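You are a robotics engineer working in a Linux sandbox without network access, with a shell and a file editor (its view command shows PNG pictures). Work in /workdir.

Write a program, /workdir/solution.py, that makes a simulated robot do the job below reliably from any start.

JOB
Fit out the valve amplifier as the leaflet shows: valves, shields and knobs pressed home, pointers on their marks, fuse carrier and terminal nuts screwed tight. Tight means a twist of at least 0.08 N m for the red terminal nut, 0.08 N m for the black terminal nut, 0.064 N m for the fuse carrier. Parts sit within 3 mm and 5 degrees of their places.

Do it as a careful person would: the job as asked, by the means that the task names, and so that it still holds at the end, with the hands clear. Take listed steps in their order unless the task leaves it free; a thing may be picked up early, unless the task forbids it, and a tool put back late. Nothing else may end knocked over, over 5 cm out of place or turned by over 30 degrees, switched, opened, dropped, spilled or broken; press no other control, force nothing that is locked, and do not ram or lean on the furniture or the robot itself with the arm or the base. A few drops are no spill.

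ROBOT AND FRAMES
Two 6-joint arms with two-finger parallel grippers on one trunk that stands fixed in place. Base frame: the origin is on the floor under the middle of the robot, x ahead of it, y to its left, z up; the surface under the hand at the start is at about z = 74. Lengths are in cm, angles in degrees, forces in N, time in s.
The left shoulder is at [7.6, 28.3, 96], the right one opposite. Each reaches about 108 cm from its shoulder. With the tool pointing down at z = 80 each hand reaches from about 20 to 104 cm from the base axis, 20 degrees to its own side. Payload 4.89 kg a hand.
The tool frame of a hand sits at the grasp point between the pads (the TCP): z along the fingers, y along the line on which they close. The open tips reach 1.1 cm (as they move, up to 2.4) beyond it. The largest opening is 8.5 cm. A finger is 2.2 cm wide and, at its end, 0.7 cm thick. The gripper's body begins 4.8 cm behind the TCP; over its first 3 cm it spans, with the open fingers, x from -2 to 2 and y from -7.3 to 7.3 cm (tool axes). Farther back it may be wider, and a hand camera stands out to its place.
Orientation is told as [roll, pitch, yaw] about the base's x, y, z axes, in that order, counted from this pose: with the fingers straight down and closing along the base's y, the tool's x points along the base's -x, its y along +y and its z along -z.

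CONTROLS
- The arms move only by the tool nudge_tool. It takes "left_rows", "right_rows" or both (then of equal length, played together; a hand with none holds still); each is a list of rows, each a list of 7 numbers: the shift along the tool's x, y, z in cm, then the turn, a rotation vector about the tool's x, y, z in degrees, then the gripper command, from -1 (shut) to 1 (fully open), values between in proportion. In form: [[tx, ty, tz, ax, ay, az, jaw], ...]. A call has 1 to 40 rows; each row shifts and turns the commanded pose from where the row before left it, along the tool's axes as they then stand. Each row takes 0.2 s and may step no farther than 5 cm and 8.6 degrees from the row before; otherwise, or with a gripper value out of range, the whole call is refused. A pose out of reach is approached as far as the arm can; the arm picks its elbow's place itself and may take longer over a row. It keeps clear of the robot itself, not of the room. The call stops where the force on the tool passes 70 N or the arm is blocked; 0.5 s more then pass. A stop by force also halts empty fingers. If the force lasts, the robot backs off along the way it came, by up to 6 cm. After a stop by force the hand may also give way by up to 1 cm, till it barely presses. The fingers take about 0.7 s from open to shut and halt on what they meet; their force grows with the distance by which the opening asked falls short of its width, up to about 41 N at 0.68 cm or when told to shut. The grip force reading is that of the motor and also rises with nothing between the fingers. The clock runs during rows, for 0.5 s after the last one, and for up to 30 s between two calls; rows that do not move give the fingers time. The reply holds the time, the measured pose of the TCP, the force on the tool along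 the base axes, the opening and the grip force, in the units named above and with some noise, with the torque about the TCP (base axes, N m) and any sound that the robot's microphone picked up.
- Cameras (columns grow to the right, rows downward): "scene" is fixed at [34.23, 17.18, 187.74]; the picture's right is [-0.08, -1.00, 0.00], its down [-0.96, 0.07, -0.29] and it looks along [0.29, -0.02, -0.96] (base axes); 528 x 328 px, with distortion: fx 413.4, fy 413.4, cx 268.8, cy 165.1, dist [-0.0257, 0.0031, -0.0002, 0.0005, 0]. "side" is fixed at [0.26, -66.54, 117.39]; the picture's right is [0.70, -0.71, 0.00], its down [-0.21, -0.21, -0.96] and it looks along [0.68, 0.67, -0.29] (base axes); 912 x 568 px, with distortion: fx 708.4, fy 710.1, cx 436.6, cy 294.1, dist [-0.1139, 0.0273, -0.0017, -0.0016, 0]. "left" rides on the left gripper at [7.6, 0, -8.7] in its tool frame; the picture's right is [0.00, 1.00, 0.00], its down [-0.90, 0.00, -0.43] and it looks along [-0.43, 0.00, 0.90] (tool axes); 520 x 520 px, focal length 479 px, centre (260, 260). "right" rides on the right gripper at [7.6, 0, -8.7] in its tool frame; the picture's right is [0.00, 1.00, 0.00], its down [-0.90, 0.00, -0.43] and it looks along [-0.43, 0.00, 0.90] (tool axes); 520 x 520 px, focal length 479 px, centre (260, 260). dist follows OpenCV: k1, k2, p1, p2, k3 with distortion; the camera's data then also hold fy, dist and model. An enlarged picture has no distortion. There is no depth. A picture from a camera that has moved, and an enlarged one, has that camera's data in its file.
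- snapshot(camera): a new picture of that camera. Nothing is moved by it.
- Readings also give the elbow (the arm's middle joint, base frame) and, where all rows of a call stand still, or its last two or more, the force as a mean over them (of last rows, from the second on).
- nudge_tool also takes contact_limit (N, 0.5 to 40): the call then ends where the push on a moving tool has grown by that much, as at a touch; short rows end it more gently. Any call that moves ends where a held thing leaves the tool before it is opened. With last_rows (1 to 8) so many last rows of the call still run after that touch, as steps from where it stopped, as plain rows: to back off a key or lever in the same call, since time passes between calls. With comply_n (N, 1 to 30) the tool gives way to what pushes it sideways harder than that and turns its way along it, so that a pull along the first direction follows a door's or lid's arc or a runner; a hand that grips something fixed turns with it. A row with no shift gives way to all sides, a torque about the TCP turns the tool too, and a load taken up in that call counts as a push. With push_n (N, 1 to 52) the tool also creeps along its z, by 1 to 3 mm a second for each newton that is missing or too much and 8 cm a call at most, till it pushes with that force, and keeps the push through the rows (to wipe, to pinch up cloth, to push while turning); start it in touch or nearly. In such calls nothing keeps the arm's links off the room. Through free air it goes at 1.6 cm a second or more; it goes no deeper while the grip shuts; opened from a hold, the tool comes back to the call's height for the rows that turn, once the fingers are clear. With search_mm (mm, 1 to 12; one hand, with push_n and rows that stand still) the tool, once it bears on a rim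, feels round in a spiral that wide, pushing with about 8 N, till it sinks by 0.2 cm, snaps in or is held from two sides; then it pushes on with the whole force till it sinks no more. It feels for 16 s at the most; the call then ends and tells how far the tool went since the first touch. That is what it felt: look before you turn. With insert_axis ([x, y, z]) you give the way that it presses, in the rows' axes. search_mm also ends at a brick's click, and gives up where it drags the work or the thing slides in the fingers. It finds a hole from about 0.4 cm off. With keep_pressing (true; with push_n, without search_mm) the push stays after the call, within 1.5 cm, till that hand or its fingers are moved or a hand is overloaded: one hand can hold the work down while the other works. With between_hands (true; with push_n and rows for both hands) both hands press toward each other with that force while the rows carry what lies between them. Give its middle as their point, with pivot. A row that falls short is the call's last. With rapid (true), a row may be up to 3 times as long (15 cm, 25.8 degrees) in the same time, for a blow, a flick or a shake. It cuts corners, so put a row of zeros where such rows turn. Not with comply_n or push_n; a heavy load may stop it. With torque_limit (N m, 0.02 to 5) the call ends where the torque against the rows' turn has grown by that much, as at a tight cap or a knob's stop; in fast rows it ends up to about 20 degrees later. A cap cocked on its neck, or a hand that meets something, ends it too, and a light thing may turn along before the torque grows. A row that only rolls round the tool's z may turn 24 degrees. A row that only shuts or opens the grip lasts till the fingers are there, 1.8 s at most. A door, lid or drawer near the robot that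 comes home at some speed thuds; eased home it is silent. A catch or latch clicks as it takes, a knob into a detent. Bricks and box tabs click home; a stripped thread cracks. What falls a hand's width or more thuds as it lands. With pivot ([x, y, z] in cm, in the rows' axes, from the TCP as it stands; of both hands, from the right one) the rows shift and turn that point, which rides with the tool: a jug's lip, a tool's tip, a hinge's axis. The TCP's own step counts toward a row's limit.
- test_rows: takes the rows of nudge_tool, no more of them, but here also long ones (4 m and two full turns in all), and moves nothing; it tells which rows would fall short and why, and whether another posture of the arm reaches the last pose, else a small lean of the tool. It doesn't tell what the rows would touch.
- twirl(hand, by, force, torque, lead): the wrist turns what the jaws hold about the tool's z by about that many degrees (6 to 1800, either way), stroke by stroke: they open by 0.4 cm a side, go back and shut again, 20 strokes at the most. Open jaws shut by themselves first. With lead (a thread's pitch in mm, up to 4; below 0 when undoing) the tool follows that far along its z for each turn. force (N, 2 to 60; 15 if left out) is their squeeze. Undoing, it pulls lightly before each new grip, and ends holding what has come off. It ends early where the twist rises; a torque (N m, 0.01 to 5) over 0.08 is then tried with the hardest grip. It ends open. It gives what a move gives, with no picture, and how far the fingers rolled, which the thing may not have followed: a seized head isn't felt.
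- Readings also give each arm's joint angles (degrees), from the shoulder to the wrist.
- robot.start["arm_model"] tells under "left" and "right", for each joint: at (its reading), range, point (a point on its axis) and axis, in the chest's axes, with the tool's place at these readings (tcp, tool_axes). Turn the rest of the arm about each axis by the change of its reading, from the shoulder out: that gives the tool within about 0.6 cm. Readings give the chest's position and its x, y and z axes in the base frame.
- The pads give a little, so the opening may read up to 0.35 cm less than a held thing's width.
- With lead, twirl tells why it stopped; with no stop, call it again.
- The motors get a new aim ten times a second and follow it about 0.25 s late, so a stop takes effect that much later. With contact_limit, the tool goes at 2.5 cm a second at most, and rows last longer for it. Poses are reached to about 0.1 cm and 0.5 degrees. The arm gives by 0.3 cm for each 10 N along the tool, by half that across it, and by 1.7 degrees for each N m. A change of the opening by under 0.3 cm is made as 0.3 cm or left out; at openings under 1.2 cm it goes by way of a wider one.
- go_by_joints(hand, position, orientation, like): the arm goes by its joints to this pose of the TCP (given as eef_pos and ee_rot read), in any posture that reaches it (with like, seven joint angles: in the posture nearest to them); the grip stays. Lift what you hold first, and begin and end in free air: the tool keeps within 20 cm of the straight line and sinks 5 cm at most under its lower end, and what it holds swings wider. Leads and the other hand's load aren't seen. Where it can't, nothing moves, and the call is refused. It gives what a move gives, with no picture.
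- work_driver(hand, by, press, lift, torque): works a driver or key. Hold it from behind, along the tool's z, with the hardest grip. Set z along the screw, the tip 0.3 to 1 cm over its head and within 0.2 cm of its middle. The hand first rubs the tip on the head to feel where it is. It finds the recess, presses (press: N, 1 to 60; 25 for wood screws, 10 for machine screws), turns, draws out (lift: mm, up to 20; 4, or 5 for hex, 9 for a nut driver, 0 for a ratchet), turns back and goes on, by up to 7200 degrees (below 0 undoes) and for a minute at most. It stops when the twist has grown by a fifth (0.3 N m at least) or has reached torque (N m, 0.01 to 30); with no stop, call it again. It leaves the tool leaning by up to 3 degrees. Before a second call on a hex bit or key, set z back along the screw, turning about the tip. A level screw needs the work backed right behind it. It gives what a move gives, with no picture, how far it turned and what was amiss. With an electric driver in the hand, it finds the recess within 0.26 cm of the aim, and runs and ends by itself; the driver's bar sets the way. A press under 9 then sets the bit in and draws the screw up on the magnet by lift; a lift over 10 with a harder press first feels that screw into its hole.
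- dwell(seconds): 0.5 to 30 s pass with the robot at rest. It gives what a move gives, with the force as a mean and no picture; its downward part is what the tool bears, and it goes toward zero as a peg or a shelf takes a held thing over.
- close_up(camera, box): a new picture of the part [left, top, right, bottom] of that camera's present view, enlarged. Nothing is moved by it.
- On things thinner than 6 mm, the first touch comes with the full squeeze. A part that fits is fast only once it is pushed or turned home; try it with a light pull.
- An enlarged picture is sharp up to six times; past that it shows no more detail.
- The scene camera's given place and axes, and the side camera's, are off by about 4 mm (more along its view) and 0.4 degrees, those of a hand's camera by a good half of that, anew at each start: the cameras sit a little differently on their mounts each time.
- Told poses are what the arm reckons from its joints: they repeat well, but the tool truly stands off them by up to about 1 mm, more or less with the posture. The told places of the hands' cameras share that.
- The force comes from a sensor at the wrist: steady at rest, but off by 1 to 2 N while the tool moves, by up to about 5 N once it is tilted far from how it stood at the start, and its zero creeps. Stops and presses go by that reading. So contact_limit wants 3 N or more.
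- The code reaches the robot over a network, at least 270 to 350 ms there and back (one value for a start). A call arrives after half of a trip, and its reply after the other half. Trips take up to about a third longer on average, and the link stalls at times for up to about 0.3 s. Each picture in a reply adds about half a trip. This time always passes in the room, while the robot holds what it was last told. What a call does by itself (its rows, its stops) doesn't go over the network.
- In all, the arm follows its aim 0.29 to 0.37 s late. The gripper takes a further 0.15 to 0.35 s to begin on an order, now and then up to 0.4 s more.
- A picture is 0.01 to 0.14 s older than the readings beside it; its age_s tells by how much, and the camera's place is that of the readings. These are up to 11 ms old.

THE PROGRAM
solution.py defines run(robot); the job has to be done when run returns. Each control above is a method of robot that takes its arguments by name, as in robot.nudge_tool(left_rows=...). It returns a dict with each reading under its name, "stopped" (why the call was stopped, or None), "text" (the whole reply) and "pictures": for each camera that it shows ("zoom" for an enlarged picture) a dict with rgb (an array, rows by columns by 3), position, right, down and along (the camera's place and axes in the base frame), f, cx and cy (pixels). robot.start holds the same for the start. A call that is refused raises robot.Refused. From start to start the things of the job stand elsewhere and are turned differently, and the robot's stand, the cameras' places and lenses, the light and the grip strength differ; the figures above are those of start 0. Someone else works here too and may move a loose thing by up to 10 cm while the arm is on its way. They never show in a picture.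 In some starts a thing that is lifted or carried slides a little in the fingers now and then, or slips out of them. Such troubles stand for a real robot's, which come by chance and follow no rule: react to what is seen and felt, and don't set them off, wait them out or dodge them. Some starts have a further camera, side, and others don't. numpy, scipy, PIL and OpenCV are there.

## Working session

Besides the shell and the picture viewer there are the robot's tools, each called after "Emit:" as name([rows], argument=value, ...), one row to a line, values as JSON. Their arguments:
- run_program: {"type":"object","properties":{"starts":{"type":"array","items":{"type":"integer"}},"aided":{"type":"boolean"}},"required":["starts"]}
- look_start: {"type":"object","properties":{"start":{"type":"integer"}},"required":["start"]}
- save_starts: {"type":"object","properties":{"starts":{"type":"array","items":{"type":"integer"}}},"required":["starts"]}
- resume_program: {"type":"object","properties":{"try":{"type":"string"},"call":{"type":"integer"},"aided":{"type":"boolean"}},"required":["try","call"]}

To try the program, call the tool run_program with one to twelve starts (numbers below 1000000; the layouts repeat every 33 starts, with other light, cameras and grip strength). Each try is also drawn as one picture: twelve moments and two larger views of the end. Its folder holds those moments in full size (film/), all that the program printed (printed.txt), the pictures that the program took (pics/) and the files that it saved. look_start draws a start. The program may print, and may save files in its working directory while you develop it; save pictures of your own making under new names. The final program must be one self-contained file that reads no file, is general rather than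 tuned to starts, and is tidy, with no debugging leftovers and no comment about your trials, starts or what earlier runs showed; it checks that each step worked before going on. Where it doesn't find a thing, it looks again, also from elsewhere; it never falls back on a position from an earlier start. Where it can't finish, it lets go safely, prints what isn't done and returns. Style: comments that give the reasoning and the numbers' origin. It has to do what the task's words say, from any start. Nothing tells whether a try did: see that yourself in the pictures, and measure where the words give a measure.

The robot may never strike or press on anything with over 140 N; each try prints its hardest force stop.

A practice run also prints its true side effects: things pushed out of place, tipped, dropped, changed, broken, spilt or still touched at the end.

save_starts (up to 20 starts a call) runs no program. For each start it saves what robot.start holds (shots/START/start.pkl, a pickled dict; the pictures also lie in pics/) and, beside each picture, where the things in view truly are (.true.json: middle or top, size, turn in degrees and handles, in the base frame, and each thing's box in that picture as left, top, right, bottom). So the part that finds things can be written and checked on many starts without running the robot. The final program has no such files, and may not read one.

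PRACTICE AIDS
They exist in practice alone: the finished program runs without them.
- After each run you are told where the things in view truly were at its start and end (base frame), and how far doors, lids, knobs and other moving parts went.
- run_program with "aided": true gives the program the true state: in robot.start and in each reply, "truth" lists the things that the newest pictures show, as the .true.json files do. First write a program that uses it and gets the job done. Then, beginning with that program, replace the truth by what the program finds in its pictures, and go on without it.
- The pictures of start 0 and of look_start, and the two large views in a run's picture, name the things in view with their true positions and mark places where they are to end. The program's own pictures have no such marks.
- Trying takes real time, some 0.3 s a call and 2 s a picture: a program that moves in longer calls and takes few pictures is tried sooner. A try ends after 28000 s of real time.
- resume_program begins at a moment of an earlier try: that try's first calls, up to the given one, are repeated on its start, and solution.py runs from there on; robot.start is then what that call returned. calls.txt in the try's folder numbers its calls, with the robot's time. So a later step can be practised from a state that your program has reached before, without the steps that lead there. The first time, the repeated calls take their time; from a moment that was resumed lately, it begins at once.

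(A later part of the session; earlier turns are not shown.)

Emit:
run_program(starts=[600,601,602,603,604,605,606,607,608,609])

```text
start 600: the program ran to its end; ended at 1607 s after 445 calls; force stops 0; side effects: none; picture: runs/030_start600/film.png
truly, at the start (base frame, cm): rectifier valve middle [94.1, 33.2, 76.7], turned 168.0 degrees; power valve middle [93.2, 43.2, 75.6], turned 162.0 degrees; power valve middle [102.8, 18.1, 75.6], turned -39.0 degrees; power valve middle [85.5, -43.2, 76.2], turned -161.0 degrees; power valve middle [97.3, -39.3, 75.6], turned 10.0 degrees; small valve middle [79.0, 31.5, 79.0], turned -90.0 degrees; valve shield middle [67.4, 29.7, 76.2], turned 20.0 degrees; small valve middle [79.0, -27.0, 79.0], turned -90.0 degrees; valve shield middle [94.9, -29.3, 76.2], turned 100.0 degrees; pointer knob middle [60.1, -11.7, 74.9], turned 107.0 degrees; pointer knob middle [63.2, -5.5, 75.7], turned -147.0 degrees; pointer knob middle [72.9, -39.2, 75.7], turned 88.0 degrees; red terminal nut middle [69.1, 8.2, 75.5], turned 153.0 degrees; black terminal nut middle [62.9, 23.7, 75.5], turned -21.0 degrees; fuse carrier middle [79.5, 20.1, 75.7], turned -127.0 degrees
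truly, at the end (base frame, cm): rectifier valve middle [82.2, 11.0, 85.5], turned 60.0 degrees; power valve middle [82.2, 4.2, 84.9], turned 180.0 degrees; power valve middle [82.2, -1.8, 84.9], turned -102.0 degrees; power valve middle [82.2, -13.8, 84.9], turned 81.0 degrees; power valve middle [82.2, -7.8, 84.9], turned -175.0 degrees; small valve middle [76.3, 6.8, 82.9], turned -90.0 degrees; valve shield middle [76.2, 6.8, 83.1], turned -142.0 degrees; small valve middle [76.2, 1.4, 82.9], turned -91.0 degrees; valve shield middle [76.2, 1.4, 83.1], turned -11.0 degrees; pointer knob middle [76.4, -9.8, 81.2], turned -90.0 degrees; pointer knob middle [76.4, -4.4, 81.2], turned -89.0 degrees; pointer knob middle [76.4, -15.2, 81.2], turned -88.0 degrees; red terminal nut middle [89.8, -9.0, 81.6], turned 161.0 degrees; black terminal nut middle [89.8, -15.0, 81.6], turned -77.0 degrees; fuse carrier middle [76.2, 12.2, 81.9], turned 168.0 degrees; yellow patch plug middle [44.7, 65.9, 74.7], turned -90.0 degrees
The amplifier is fitted out.

start 601: the program ran to its end; ended at 1643 s after 476 calls; force stops 0; side effects: none; picture: runs/030_start601/film.png
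truly, at the start (base frame, cm): rectifier valve middle [95.4, 35.4, 76.2], turned 152.0 degrees; power valve middle [95.6, 17.3, 76.2], turned -89.0 degrees; power valve middle [93.9, 25.3, 79.6], turned 26.0 degrees; power valve middle [97.8, -40.9, 75.6], turned -16.0 degrees; power valve middle [79.4, -36.3, 76.4], turned 175.0 degrees; small valve middle [79.0, 26.5, 79.0], turned -90.0 degrees; valve shield middle [70.8, 20.0, 76.2], turned 11.0 degrees; small valve middle [79.0, -32.0, 79.0], turned -90.0 degrees; valve shield middle [91.3, -44.6, 76.2], turned 96.0 degrees; pointer knob middle [67.7, -7.2, 75.7], turned -97.0 degrees; pointer knob middle [62.6, -26.1, 75.7], turned 29.0 degrees; pointer knob middle [71.6, -46.4, 75.7], turned -167.0 degrees; red terminal nut middle [68.2, 10.3, 75.5], turned 88.0 degrees; black terminal nut middle [58.0, 6.0, 74.7], turned -73.0 degrees; fuse carrier middle [58.8, 30.2, 74.9], turned -109.0 degrees; teal recital t-shirt middle [73.9, 49.0, 77.5], its own corners (two of the hem, then the upper outer ends) [[65.8, 49.5, 74.2], [73.4, 51.3, 74.1], [75.5, 39.1, 74.1], [67.8, 56.3, 74.3]], the middle of its top edge [83.1, 43.7, 74.2], 17% lying open
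truly, at the end (base frame, cm): rectifier valve middle [82.2, 6.0, 85.6], turned 15.0 degrees; power valve middle [82.2, -6.8, 85.0], turned -107.0 degrees; power valve middle [82.2, -0.8, 84.9], turned 72.0 degrees; power valve middle [82.2, -18.8, 85.0], turned -116.0 degrees; power valve middle [82.2, -12.8, 84.9], turned -93.0 degrees; small valve middle [76.3, 1.8, 82.9], turned -90.0 degrees; valve shield middle [76.2, 1.8, 83.1], turned -175.0 degrees; small valve middle [76.2, -3.6, 82.9], turned -90.0 degrees; valve shield middle [76.2, -3.6, 83.1], turned -116.0 degrees; pointer knob middle [76.4, -9.4, 81.2], turned -92.0 degrees; pointer knob middle [76.4, -14.8, 81.2], turned -90.0 degrees; pointer knob middle [76.4, -20.2, 81.2], turned -90.0 degrees; red terminal nut middle [89.8, -14.0, 81.6], turned 92.0 degrees; black terminal nut middle [89.8, -20.0, 81.6], turned -151.0 degrees; fuse carrier middle [76.2, 7.2, 81.9], turned -25.0 degrees; yellow patch plug middle [44.7, 60.9, 74.7], turned -90.0 degrees
The amplifier is fitted out.

start 602: the program ran to its end; ended at 1477 s after 433 calls; force stops 0; side effects: none; picture: runs/030_start602/film.png
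truly, at the start (base frame, cm): rectifier valve middle [78.7, 23.9, 76.7], turned -170.0 degrees; power valve middle [74.0, 30.0, 79.9], turned -90.0 degrees; power valve middle [82.0, 39.2, 75.6], turned 88.0 degrees; power valve middle [69.6, -30.1, 76.4], turned 165.0 degrees; power valve middle [83.2, -43.4, 75.9], turned 88.0 degrees; small valve middle [64.0, 26.5, 79.0], turned -90.0 degrees; valve shield middle [49.7, 12.5, 76.2], turned 9.0 degrees; small valve middle [64.0, -32.0, 79.0], turned -90.0 degrees; valve shield middle [72.5, -45.4, 76.2], turned -84.0 degrees; pointer knob middle [53.9, -23.4, 75.7], turned 85.0 degrees; pointer knob middle [58.5, -30.7, 75.7], turned -5.0 degrees; pointer knob middle [49.7, -43.7, 75.7], turned 123.0 degrees; red terminal nut middle [57.3, 19.1, 75.5], turned 122.0 degrees; black terminal nut middle [53.5, 2.6, 75.5], turned 112.0 degrees; fuse carrier middle [45.3, 27.8, 74.9], turned 179.0 degrees; teal recital t-shirt middle [58.9, 49.0, 77.5], its own corners (two of the hem, then the upper outer ends) [[50.8, 49.5, 74.2], [58.4, 51.3, 74.1], [60.5, 39.1, 74.1], [52.8, 56.3, 74.3]], the middle of its top edge [68.1, 43.7, 74.2], 17% lying open
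truly, at the end (base frame, cm): rectifier valve middle [67.2, 6.0, 85.6], turned -15.0 degrees; power valve middle [67.2, -6.8, 84.9], turned -45.0 degrees; power valve middle [67.2, -0.8, 85.0], turned 10.0 degrees; power valve middle [67.2, -12.8, 85.0], turned -161.0 degrees; power valve middle [67.2, -18.8, 84.9], turned -135.0 degrees; small valve middle [61.2, 1.8, 82.9], turned -90.0 degrees; valve shield middle [61.2, 1.8, 83.1], turned -176.0 degrees; small valve middle [61.3, -3.6, 82.9], turned -91.0 degrees; valve shield middle [61.2, -3.6, 83.1], turned -157.0 degrees; pointer knob middle [61.4, -9.4, 81.2], turned -90.0 degrees; pointer knob middle [61.4, -14.8, 81.2], turned -88.0 degrees; pointer knob middle [61.4, -20.2, 81.2], turned -90.0 degrees; red terminal nut middle [74.8, -14.0, 81.6], turned 97.0 degrees; black terminal nut middle [74.8, -20.0, 81.6], turned 81.0 degrees; fuse carrier middle [61.2, 7.2, 81.9], turned -40.0 degrees; yellow patch lead middle [43.8, 63.5, 74.3]
The amplifier is fitted out.

start 603: the program ran to its end; ended at 1668 s after 468 calls; force stops 0; side effects: none; picture: runs/030_start603/film.png
truly, at the start (base frame, cm): rectifier valve middle [87.1, 33.9, 75.9], turned 28.0 degrees; power valve middle [87.0, 22.1, 76.0], turned -92.0 degrees; power valve middle [83.8, 14.5, 76.4], turned 175.0 degrees; power valve middle [73.3, -31.7, 76.4], turned 165.0 degrees; power valve middle [73.5, -46.8, 76.3], turned 152.0 degrees; small valve middle [69.0, 26.5, 79.0], turned -90.0 degrees; valve shield middle [55.8, 24.3, 76.2], turned 27.0 degrees; small valve middle [69.0, -32.0, 79.0], turned -90.0 degrees; valve shield middle [67.4, -42.8, 76.2], turned -9.0 degrees; pointer knob middle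 [53.7, -25.9, 75.7], turned 149.0 degrees; pointer knob middle [40.8, -21.0, 74.9], turned -150.0 degrees; pointer knob middle [46.4, -39.1, 74.9], turned -167.0 degrees; red terminal nut middle [60.5, 26.2, 75.5], turned -12.0 degrees; black terminal nut middle [53.9, 7.9, 75.5], turned 106.0 degrees; fuse carrier middle [70.6, 15.8, 75.7], turned 139.0 degrees; teal recital t-shirt middle [63.9, 49.0, 77.5], its own corners (two of the hem, then the upper outer ends) [[55.8, 49.5, 74.2], [63.4, 51.3, 74.1], [65.5, 39.1, 74.1], [57.8, 56.3, 74.3]], the middle of its top edge [73.1, 43.7, 74.2], 17% lying open
truly, at the end (base frame, cm): rectifier valve middle [72.2, 6.0, 85.5], turned 14.0 degrees; power valve middle [72.2, -0.8, 84.9], turned 180.0 degrees; power valve middle [72.2, -6.8, 84.9], turned -166.0 degrees; power valve middle [72.2, -12.8, 85.0], turned -160.0 degrees; power valve middle [72.2, -18.8, 84.9], turned -139.0 degrees; small valve middle [66.3, 1.8, 82.9], turned -91.0 degrees; valve shield middle [66.2, 1.8, 83.1], turned -141.0 degrees; small valve middle [66.3, -3.6, 82.9], turned -100.0 degrees; valve shield middle [66.2, -3.6, 83.1], turned -134.0 degrees; pointer knob middle [66.4, -14.8, 81.2], turned -91.0 degrees; pointer knob middle [66.4, -9.4, 81.2], turned -90.0 degrees; pointer knob middle [66.4, -20.2, 81.2], turned -89.0 degrees; red terminal nut middle [79.8, -14.0, 81.6], turned -12.0 degrees; black terminal nut middle [79.8, -20.0, 81.6], turned 108.0 degrees; fuse carrier middle [66.2, 7.2, 81.9], turned -164.0 degrees; yellow patch plug middle [34.7, 60.9, 74.7], turned -90.0 degrees
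The amplifier is fitted out.

start 604: the program ran to its end; ended at 1540 s after 435 calls; force stops 0; side effects: none; picture: runs/030_start604/film.png
truly, at the start (base frame, cm): rectifier valve middle [85.1, 37.0, 75.9], turned -35.0 degrees; power valve middle [69.0, 30.3, 76.4], turned 174.0 degrees; power valve middle [82.2, 25.2, 75.8], turned -19.0 degrees; power valve middle [67.6, -32.5, 76.4], turned -167.0 degrees; power valve middle [61.6, -38.5, 76.1], turned 180.0 degrees; small valve middle [64.0, 36.5, 79.0], turned -90.0 degrees; valve shield middle [53.8, 33.3, 76.2], turned 112.0 degrees; small valve middle [64.0, -22.0, 79.0], turned -90.0 degrees; valve shield middle [68.5, -23.1, 76.2], turned 22.0 degrees; pointer knob middle [52.4, -7.7, 75.7], turned 14.0 degrees; pointer knob middle [45.7, -25.5, 74.9], turned 124.0 degrees; pointer knob middle [57.4, -26.7, 75.7], turned -122.0 degrees; red terminal nut middle [42.8, 17.5, 74.7], turned -44.0 degrees; black terminal nut middle [58.0, 28.8, 75.5], turned 74.0 degrees; fuse carrier middle [58.2, 33.6, 75.7], turned -149.0 degrees; amplifier chassis middle [68.0, 3.0, 80.5], turned -90.0 degrees
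truly, at the end (base frame, cm): rectifier valve middle [67.2, 16.0, 85.5], turned 159.0 degrees; power valve middle [67.2, 9.2, 84.9], turned -143.0 degrees; power valve middle [67.2, 3.2, 84.9], turned 76.0 degrees; power valve middle [67.2, -2.8, 85.0], turned 77.0 degrees; power valve middle [67.2, -8.8, 84.9], turned 166.0 degrees; small valve middle [61.2, 11.8, 82.9], turned -90.0 degrees; valve shield middle [61.2, 11.8, 83.1], turned -151.0 degrees; small valve middle [61.2, 6.4, 82.9], turned -90.0 degrees; valve shield middle [61.2, 6.4, 83.1], turned -169.0 degrees; pointer knob middle [61.4, 0.6, 81.2], turned -91.0 degrees; pointer knob middle [61.4, -4.8, 81.2], turned -92.0 degrees; pointer knob middle [61.4, -10.2, 81.2], turned -88.0 degrees; red terminal nut middle [74.8, -4.0, 81.6], turned -164.0 degrees; black terminal nut middle [74.8, -10.0, 81.6], turned 138.0 degrees; fuse carrier middle [61.2, 17.2, 81.9], turned 141.0 degrees; yellow patch plug middle [29.7, 70.9, 74.7], turned -90.0 degrees
The amplifier is fitted out.

start 605: the program ran to its end; ended at 1780 s after 488 calls; force stops 0; side effects: none; picture: runs/030_start605/film.png
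truly, at the start (base frame, cm): rectifier valve middle [84.3, 13.1, 76.7], turned -5.0 degrees; power valve middle [93.2, 26.4, 76.3], turned 175.0 degrees; power valve middle [94.0, 10.0, 76.4], turned -160.0 degrees; power valve middle [83.5, -58.0, 75.6], turned 96.0 degrees; power valve middle [93.1, -47.2, 76.4], turned 132.0 degrees; small valve middle [79.0, 21.5, 79.0], turned -90.0 degrees; valve shield middle [68.6, 4.9, 76.2], turned -75.0 degrees; small valve middle [79.0, -37.0, 79.0], turned -90.0 degrees; valve shield middle [79.4, -47.9, 76.2], turned 81.0 degrees; pointer knob middle [66.2, -19.1, 75.7], turned 66.0 degrees; pointer knob middle [74.7, -41.0, 75.7], turned 50.0 degrees; pointer knob middle [63.2, -43.9, 75.7], turned 153.0 degrees; red terminal nut middle [60.8, 3.8, 74.7], turned 92.0 degrees; black terminal nut middle [66.7, 1.9, 75.5], turned 11.0 degrees; fuse carrier middle [65.7, 26.0, 75.7], turned 43.0 degrees; teal recital t-shirt middle [73.9, 44.0, 77.5], its own corners (two of the hem, then the upper outer ends) [[65.8, 44.5, 74.2], [73.4, 46.3, 74.1], [75.5, 34.2, 74.1], [67.8, 51.3, 74.3]], the middle of its top edge [83.1, 38.8, 74.2], 17% lying open
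truly, at the end (base frame, cm): rectifier valve middle [82.3, 1.0, 85.6], turned -31.0 degrees; power valve middle [82.2, -5.8, 85.0], turned -168.0 degrees; power valve middle [82.2, -11.8, 84.9], turned -34.0 degrees; power valve middle [82.2, -23.8, 84.9], turned 116.0 degrees; power valve middle [82.2, -17.8, 85.0], turned -57.0 degrees; small valve middle [76.3, -3.2, 83.0], turned -85.0 degrees; valve shield middle [76.2, -3.2, 83.1], turned 178.0 degrees; small valve middle [76.3, -8.6, 82.9], turned -91.0 degrees; valve shield middle [76.2, -8.6, 83.1], turned -144.0 degrees; pointer knob middle [76.4, -14.4, 81.2], turned -90.0 degrees; pointer knob middle [76.4, -19.8, 81.2], turned -89.0 degrees; pointer knob middle [76.4, -25.2, 81.2], turned -90.0 degrees; red terminal nut middle [89.8, -19.0, 81.6], turned 95.0 degrees; black terminal nut middle [89.8, -25.0, 81.6], turned -74.0 degrees; fuse carrier middle [76.2, 2.2, 81.9], turned -162.0 degrees; yellow patch lead middle [58.8, 58.5, 74.3]
The amplifier is fitted out.

start 606: the program ran to its end; ended at 1634 s after 487 calls; force stops 0; side effects: none; picture: runs/030_start606/film.png
truly, at the start (base frame, cm): rectifier valve middle [99.1, 17.6, 75.9], turned -16.0 degrees; power valve middle [94.4, 24.1, 79.6], turned 118.0 degrees; power valve middle [92.3, 31.3, 76.0], turned 157.0 degrees; power valve middle [83.3, -49.1, 76.4], turned -126.0 degrees; power valve middle [82.6, -36.6, 76.4], turned -180.0 degrees; small valve middle [79.0, 21.5, 79.0], turned -90.0 degrees; valve shield middle [64.2, 21.4, 76.2], turned 87.0 degrees; small valve middle [79.0, -37.0, 79.0], turned -90.0 degrees; valve shield middle [77.1, -56.0, 75.8], turned 74.0 degrees; pointer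 knob middle [61.0, -30.2, 74.9], turned -102.0 degrees; pointer knob middle [67.0, -13.5, 75.7], turned 123.0 degrees; pointer knob middle [69.4, -49.1, 75.7], turned -119.0 degrees; red terminal nut middle [71.3, 8.1, 75.5], turned -114.0 degrees; black terminal nut middle [67.0, -0.3, 75.5], turned -16.0 degrees; fuse carrier middle [72.7, 27.9, 75.7], turned -115.0 degrees; amplifier chassis middle [83.0, -12.0, 80.5], turned -90.0 degrees
truly, at the end (base frame, cm): rectifier valve middle [82.3, 1.1, 85.6], turned -83.0 degrees; power valve middle [82.2, -5.8, 84.9], turned 164.0 degrees; power valve middle [82.2, -11.8, 84.9], turned -98.0 degrees; power valve middle [82.2, -23.8, 85.0], turned 0.0 degrees; power valve middle [82.2, -17.8, 84.9], turned -124.0 degrees; small valve middle [76.3, -3.2, 82.9], turned -90.0 degrees; valve shield middle [76.3, -3.2, 83.1], turned -153.0 degrees; small valve middle [76.3, -8.6, 82.9], turned -91.0 degrees; valve shield middle [76.2, -8.6, 83.1], turned 80.0 degrees; pointer knob middle [76.4, -19.8, 81.2], turned -92.0 degrees; pointer knob middle [76.4, -14.4, 81.2], turned -87.0 degrees; pointer knob middle [76.4, -25.2, 81.2], turned -90.0 degrees; red terminal nut middle [89.8, -19.0, 81.6], turned 160.0 degrees; black terminal nut middle [89.8, -25.0, 81.6], turned -113.0 degrees; fuse carrier middle [76.3, 2.2, 81.9], turned -133.0 degrees; yellow patch plug middle [44.7, 55.9, 74.7], turned -90.0 degrees
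The amplifier is fitted out.

start 607: the program ran to its end; ended at 1632 s after 476 calls; force stops 0; side effects: none; picture: runs/030_start607/film.png
truly, at the start (base frame, cm): rectifier valve middle [91.8, 36.6, 75.9], turned 79.0 degrees; power valve middle [94.1, 27.6, 76.4], turned 147.0 degrees; power valve middle [89.0, 16.0, 79.9], turned -90.0 degrees; power valve middle [82.9, -45.9, 76.4], turned -111.0 degrees; power valve middle [102.0, -50.2, 75.6], turned -62.0 degrees; small valve middle [79.0, 26.5, 79.0], turned -90.0 degrees; valve shield middle [69.4, 5.9, 76.2], turned 1.0 degrees; small valve middle [79.0, -32.0, 79.0], turned -90.0 degrees; valve shield middle [76.0, -51.0, 75.4], turned -84.0 degrees; pointer knob middle [66.2, -24.0, 75.7], turned -76.0 degrees; pointer knob middle [62.7, -35.9, 75.7], turned -19.0 degrees; pointer knob middle [65.2, -43.1, 75.7], turned 34.0 degrees; red terminal nut middle [54.4, 4.1, 74.7], turned -27.0 degrees; black terminal nut middle [55.0, 11.1, 74.7], turned 148.0 degrees; fuse carrier middle [82.3, 33.0, 75.7], turned -111.0 degrees; amplifier chassis middle [83.0, -7.0, 80.5], turned -90.0 degrees
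truly, at the end (base frame, cm): rectifier valve middle [82.3, 6.0, 85.5], turned 156.0 degrees; power valve middle [82.2, -6.8, 85.0], turned -145.0 degrees; power valve middle [82.2, -0.8, 84.9], turned -45.0 degrees; power valve middle [82.2, -12.8, 85.0], turned 131.0 degrees; power valve middle [82.2, -18.8, 84.9], turned -176.0 degrees; small valve middle [76.3, 1.8, 82.9], turned -89.0 degrees; valve shield middle [76.3, 1.8, 83.1], turned 114.0 degrees; small valve middle [76.3, -3.6, 82.9], turned -90.0 degrees; valve shield middle [76.2, -3.6, 83.1], turned 2.0 degrees; pointer knob middle [76.4, -9.4, 81.2], turned -91.0 degrees; pointer knob middle [76.4, -14.8, 81.2], turned -90.0 degrees; pointer knob middle [76.4, -20.2, 81.2], turned -90.0 degrees; red terminal nut middle [89.8, -14.0, 81.6], turned -87.0 degrees; black terminal nut middle [89.8, -20.0, 81.6], turned 60.0 degrees; fuse carrier middle [76.3, 7.2, 81.9], turned -129.0 degrees
The amplifier is fitted out.

start 608: the program ran to its end; ended at 1617 s after 463 calls; force stops 0; side effects: none; picture: runs/030_start608/film.png
truly, at the start (base frame, cm): rectifier valve middle [89.9, 20.7, 76.7], turned -17.0 degrees; power valve middle [91.8, 35.0, 75.9], turned 125.0 degrees; power valve middle [78.5, 22.3, 76.4], turned 173.0 degrees; power valve middle [89.3, -41.1, 76.4], turned 118.0 degrees; power valve middle [83.2, -44.2, 76.4], turned 10.0 degrees; small valve middle [74.0, 26.5, 79.0], turned -90.0 degrees; valve shield middle [48.1, 20.4, 75.4], turned 72.0 degrees; small valve middle [74.0, -32.0, 79.0], turned -90.0 degrees; valve shield middle [71.9, -39.0, 76.2], turned 57.0 degrees; pointer knob middle [60.9, -12.5, 75.7], turned 165.0 degrees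; pointer knob middle [59.3, -28.2, 75.7], turned -72.0 degrees; pointer knob middle [60.5, -42.4, 75.7], turned -27.0 degrees; red terminal nut middle [59.0, 10.4, 75.5], turned 60.0 degrees; black terminal nut middle [64.3, 15.0, 75.5], turned 31.0 degrees; fuse carrier middle [69.5, 22.2, 75.7], turned -88.0 degrees; teal recital t-shirt middle [68.9, 49.0, 77.5], its own corners (two of the hem, then the upper outer ends) [[60.8, 49.5, 74.2], [68.4, 51.3, 74.1], [70.5, 39.1, 74.1], [62.8, 56.3, 74.3]], the middle of its top edge [78.1, 43.7, 74.2], 17% lying open
truly, at the end (base frame, cm): rectifier valve middle [77.2, 6.0, 85.5], turned 14.0 degrees; power valve middle [77.2, -0.8, 84.9], turned -113.0 degrees; power valve middle [77.2, -6.8, 85.0], turned -149.0 degrees; power valve middle [77.2, -12.9, 85.0], turned 80.0 degrees; power valve middle [77.3, -18.8, 85.0], turned -86.0 degrees; small valve middle [71.3, 1.8, 82.9], turned -90.0 degrees; valve shield middle [71.2, 1.8, 83.1], turned -165.0 degrees; small valve middle [71.2, -3.6, 82.9], turned -91.0 degrees; valve shield middle [71.2, -3.6, 83.1], turned 162.0 degrees; pointer knob middle [71.4, -9.4, 81.2], turned -90.0 degrees; pointer knob middle [71.4, -14.8, 81.2], turned -88.0 degrees; pointer knob middle [71.4, -20.2, 81.2], turned -89.0 degrees; red terminal nut middle [84.8, -14.0, 81.6], turned -60.0 degrees; black terminal nut middle [84.8, -20.0, 81.6], turned -83.0 degrees; fuse carrier middle [71.2, 7.2, 81.9], turned -129.0 degrees; yellow patch plug middle [39.7, 60.9, 74.7], turned -90.0 degrees
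The amplifier is fitted out.

start 609: the program ran to its end; ended at 1768 s after 510 calls; force stops 0; side effects: none; picture: runs/030_start609/film.png
truly, at the start (base frame, cm): rectifier valve middle [84.0, 28.0, 80.5], turned -90.0 degrees; power valve middle [90.9, 29.0, 76.1], turned 97.0 degrees; power valve middle [89.5, 34.7, 76.4], turned 176.0 degrees; power valve middle [88.9, -22.9, 76.4], turned 47.0 degrees; power valve middle [84.4, -39.4, 76.4], turned 72.0 degrees; small valve middle [74.0, 31.5, 79.0], turned -90.0 degrees; valve shield middle [43.4, 11.7, 75.4], turned -98.0 degrees; small valve middle [74.0, -27.0, 79.0], turned -90.0 degrees; valve shield middle [73.1, -39.7, 76.2], turned 41.0 degrees; pointer knob middle [64.1, -9.6, 75.7], turned 91.0 degrees; pointer knob middle [44.6, -21.2, 74.9], turned -157.0 degrees; pointer knob middle [62.6, -37.3, 75.7], turned 138.0 degrees; red terminal nut middle [60.9, 12.1, 75.5], turned -79.0 degrees; black terminal nut middle [59.6, 19.5, 75.5], turned 88.0 degrees; fuse carrier middle [59.2, 33.5, 75.7], turned -99.0 degrees; teal recital t-shirt middle [68.9, 54.0, 77.5], its own corners (two of the hem, then the upper outer ends) [[60.8, 54.5, 74.2], [68.4, 56.3, 74.1], [70.5, 44.1, 74.1], [62.8, 61.3, 74.3]], the middle of its top edge [78.1, 48.7, 74.2], 17% lying open
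truly, at the end (base frame, cm): rectifier valve middle [77.3, 11.0, 85.5], turned -89.0 degrees; power valve middle [77.2, -1.8, 84.9], turned -146.0 degrees; power valve middle [77.3, 4.2, 84.9], turned -39.0 degrees; power valve middle [77.2, -7.8, 84.9], turned -33.0 degrees; power valve middle [77.2, -13.8, 84.9], turned 146.0 degrees; small valve middle [71.2, 6.8, 82.9], turned 140.0 degrees; valve shield middle [71.3, 6.8, 83.1], turned 54.0 degrees; small valve middle [71.3, 1.4, 82.9], turned 150.0 degrees; valve shield middle [71.3, 1.4, 83.1], turned -165.0 degrees; pointer knob middle [71.4, -4.4, 81.2], turned -89.0 degrees; pointer knob middle [71.4, -9.8, 81.2], turned -90.0 degrees; pointer knob middle [71.4, -15.2, 81.2], turned -90.0 degrees; red terminal nut middle [84.8, -9.0, 81.6], turned 167.0 degrees; black terminal nut middle [84.8, -15.0, 81.6], turned -50.0 degrees; fuse carrier middle [71.3, 12.2, 81.9], turned 124.0 degrees; yellow patch plug middle [39.7, 65.9, 74.7], turned -90.0 degrees
The amplifier is fitted out.
```

```bash
cd /workdir; md5sum solution.py runs/030_*/solution.py | awk '{print $1}' | uniq -c; ls runs/030_start600; head -c 1500 runs/030_start600/calls.txt; echo; grep -n twirl runs/030_start600/calls.txt | cut -c1-300 | head -14; cat runs/030_*/printed.txt | sort | uniq -c
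```

```text
     11 b7e7a8f201f505b69301b96a855fc06a
calls.txt
film
film.png
pics
printed.txt
solution.py
1 3.6 s nudge_tool
2 6.3 s nudge_tool
3 6.6 s snapshot
4 9.5 s nudge_tool
5 9.9 s snapshot
6 14.1 s nudge_tool
7 14.5 s snapshot
8 21.5 s nudge_tool
9 21.9 s snapshot
10 24.7 s nudge_tool
11 25.1 s snapshot
12 27.5 s nudge_tool
13 27.9 s snapshot
14 30.1 s nudge_tool
15 30.4 s snapshot
16 33.2 s nudge_tool
17 33.6 s snapshot
18 36.5 s nudge_tool
19 36.8 s snapshot
20 41.0 s nudge_tool
21 45.0 s nudge_tool
22 45.4 s snapshot
23 48.2 s nudge_tool
24 48.6 s snapshot
25 52.8 s nudge_tool
26 53.2 s snapshot
27 60.2 s nudge_tool
28 60.6 s snapshot
29 63.5 s nudge_tool
30 63.8 s snapshot
31 66.3 s nudge_tool
32 66.7 s snapshot
33 69.0 s nudge_tool
34 69.3 s snapshot
35 72.2 s nudge_tool
36 72.5 s snapshot
37 75.3 s nudge_tool
38 75.7 s snapshot
39 108.5 s nudge_tool
40 113.0 s nudge_tool
41 113.3 s snapshot
42 116.7 s nudge_tool
43 117.0 s snapshot
44 123.1 s nudge_tool
45 128.8 s nudge_tool
46 129.1 s snapshot
47 133.8 s nudge_tool
48 135.6 s nudge_tool
49 137.8 s nudge_tool
50 141.9 s nudge_tool
51 143.5 s nudge_tool
52 143.9 s snapshot
53 148.1 s nudge_tool
54 212.7 s twirl
55 278.0 s twirl
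56 312.2 s twirl
57 325.4 s twirl
58 327.6 s nudge_tool
59 327.9 s snapshot
60 334.2 s nudge_tool
61 338.0 s nudge_tool
62 338.4 s snapshot
63 341.7 s nudge_tool
64 342.1 s snapshot
65 347.2 s nudge_tool
66 353.6 s nudge_tool
67 354.0 s snapshot
68 358.7 s nudge_tool
69 360.6 s nudge_tool
70 362.8 s nudge_tool
71 368.0 s nudge_tool
72 369.6 s nudge_tool
73 370.0 s snapshot
74 374.3 s nudge_too
54:54 212.7 s twirl
55:55 278.0 s twirl
56:56 312.2 s twirl
57:57 325.4 s twirl
75:75 439.9 s twirl
76:76 502.4 s twirl
77:77 537.4 s twirl
78:78 549.9 s twirl
120:120 721.4 s twirl
121:121 733.6 s twirl
     10 The amplifier is fitted out.
```

```bash
cd /workdir; python - <<'EOF'
import glob,cv2,numpy as np
ims=[]
for d in sorted(glob.glob('runs/030_*')):
    im=cv2.imread(sorted(glob.glob(d+'/film/*.png'))[-1]); im=cv2.resize(im,(528,328)); cv2.putText(im,d[-3:],(4,18),0,0.6,(0,255,255),2); ims.append(im)
while len(ims)%3: ims.append(0*ims[0])
cv2.imwrite('view/a.png',np.vstack([np.hstack(ims[i:i+3]) for i in range(0,len(ims),3)]))
EOF
```

```text
(no output)
```

View /workdir/view/a.png

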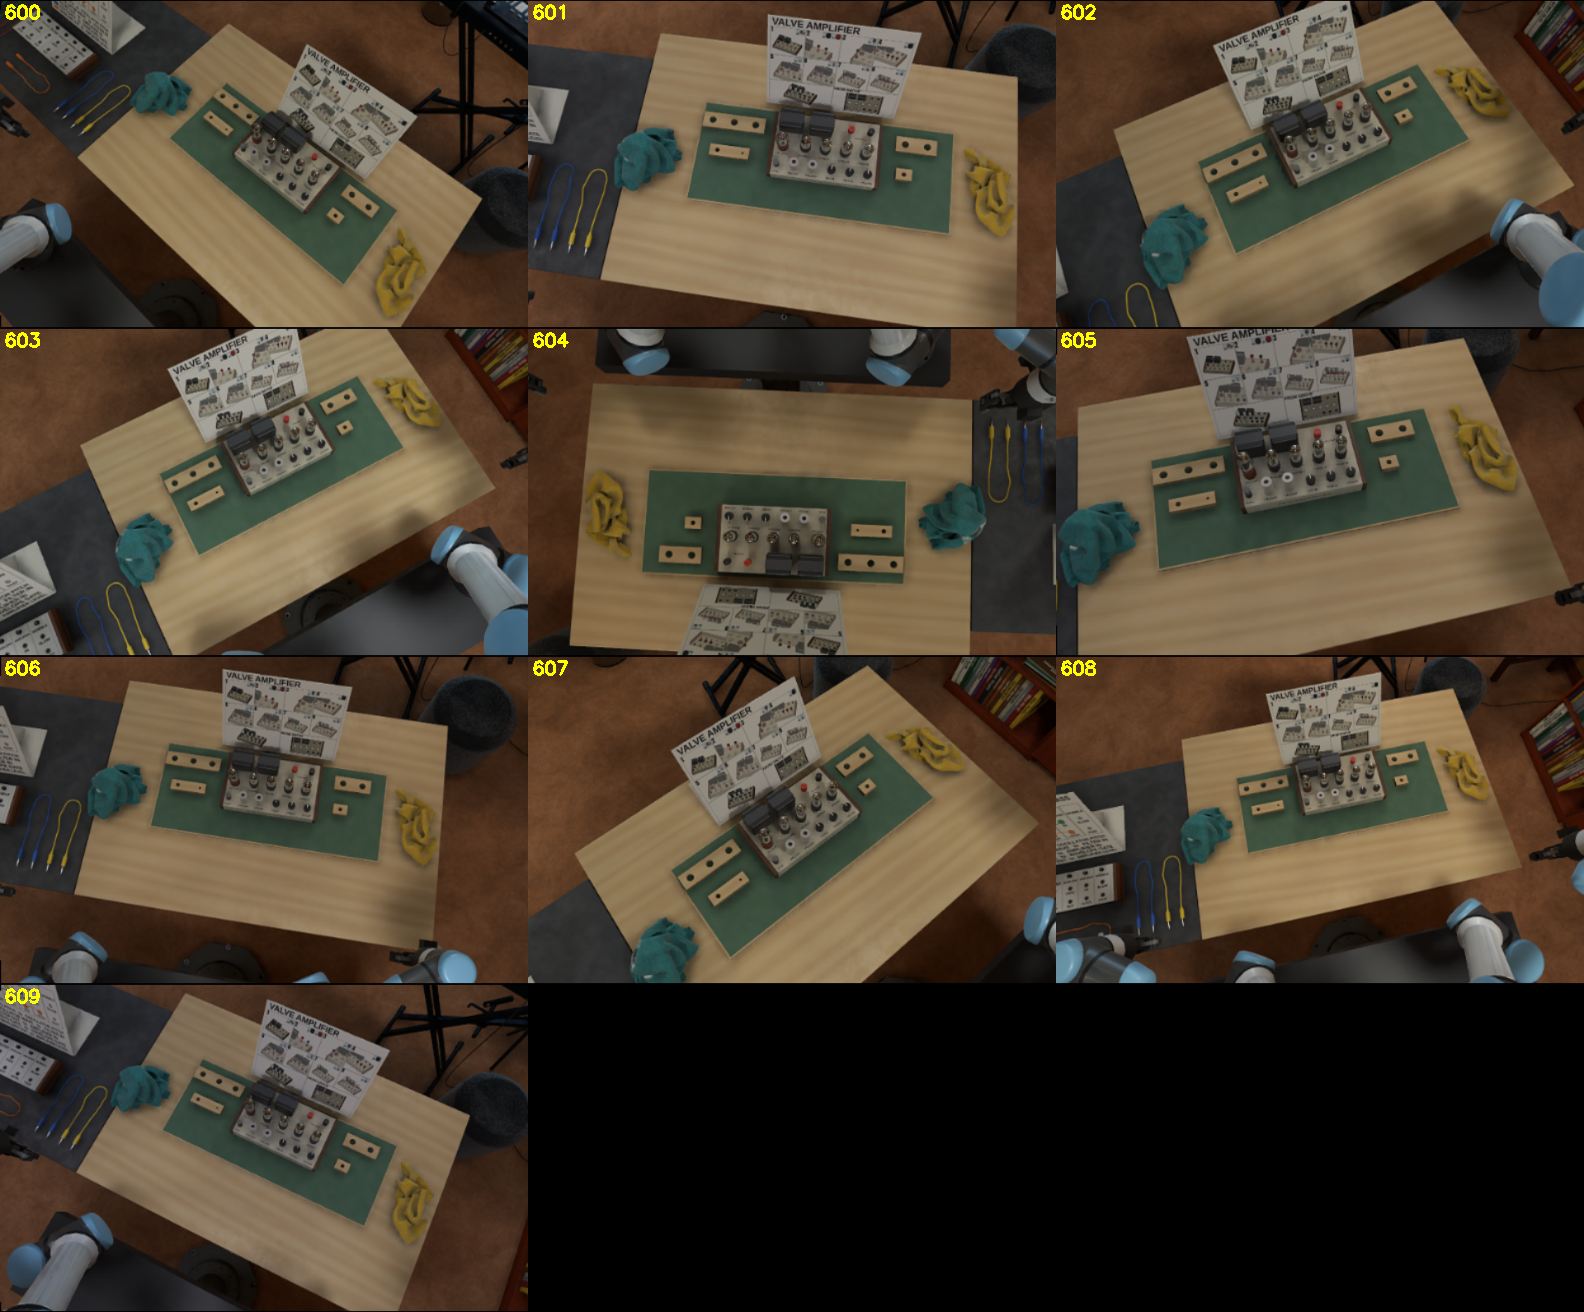

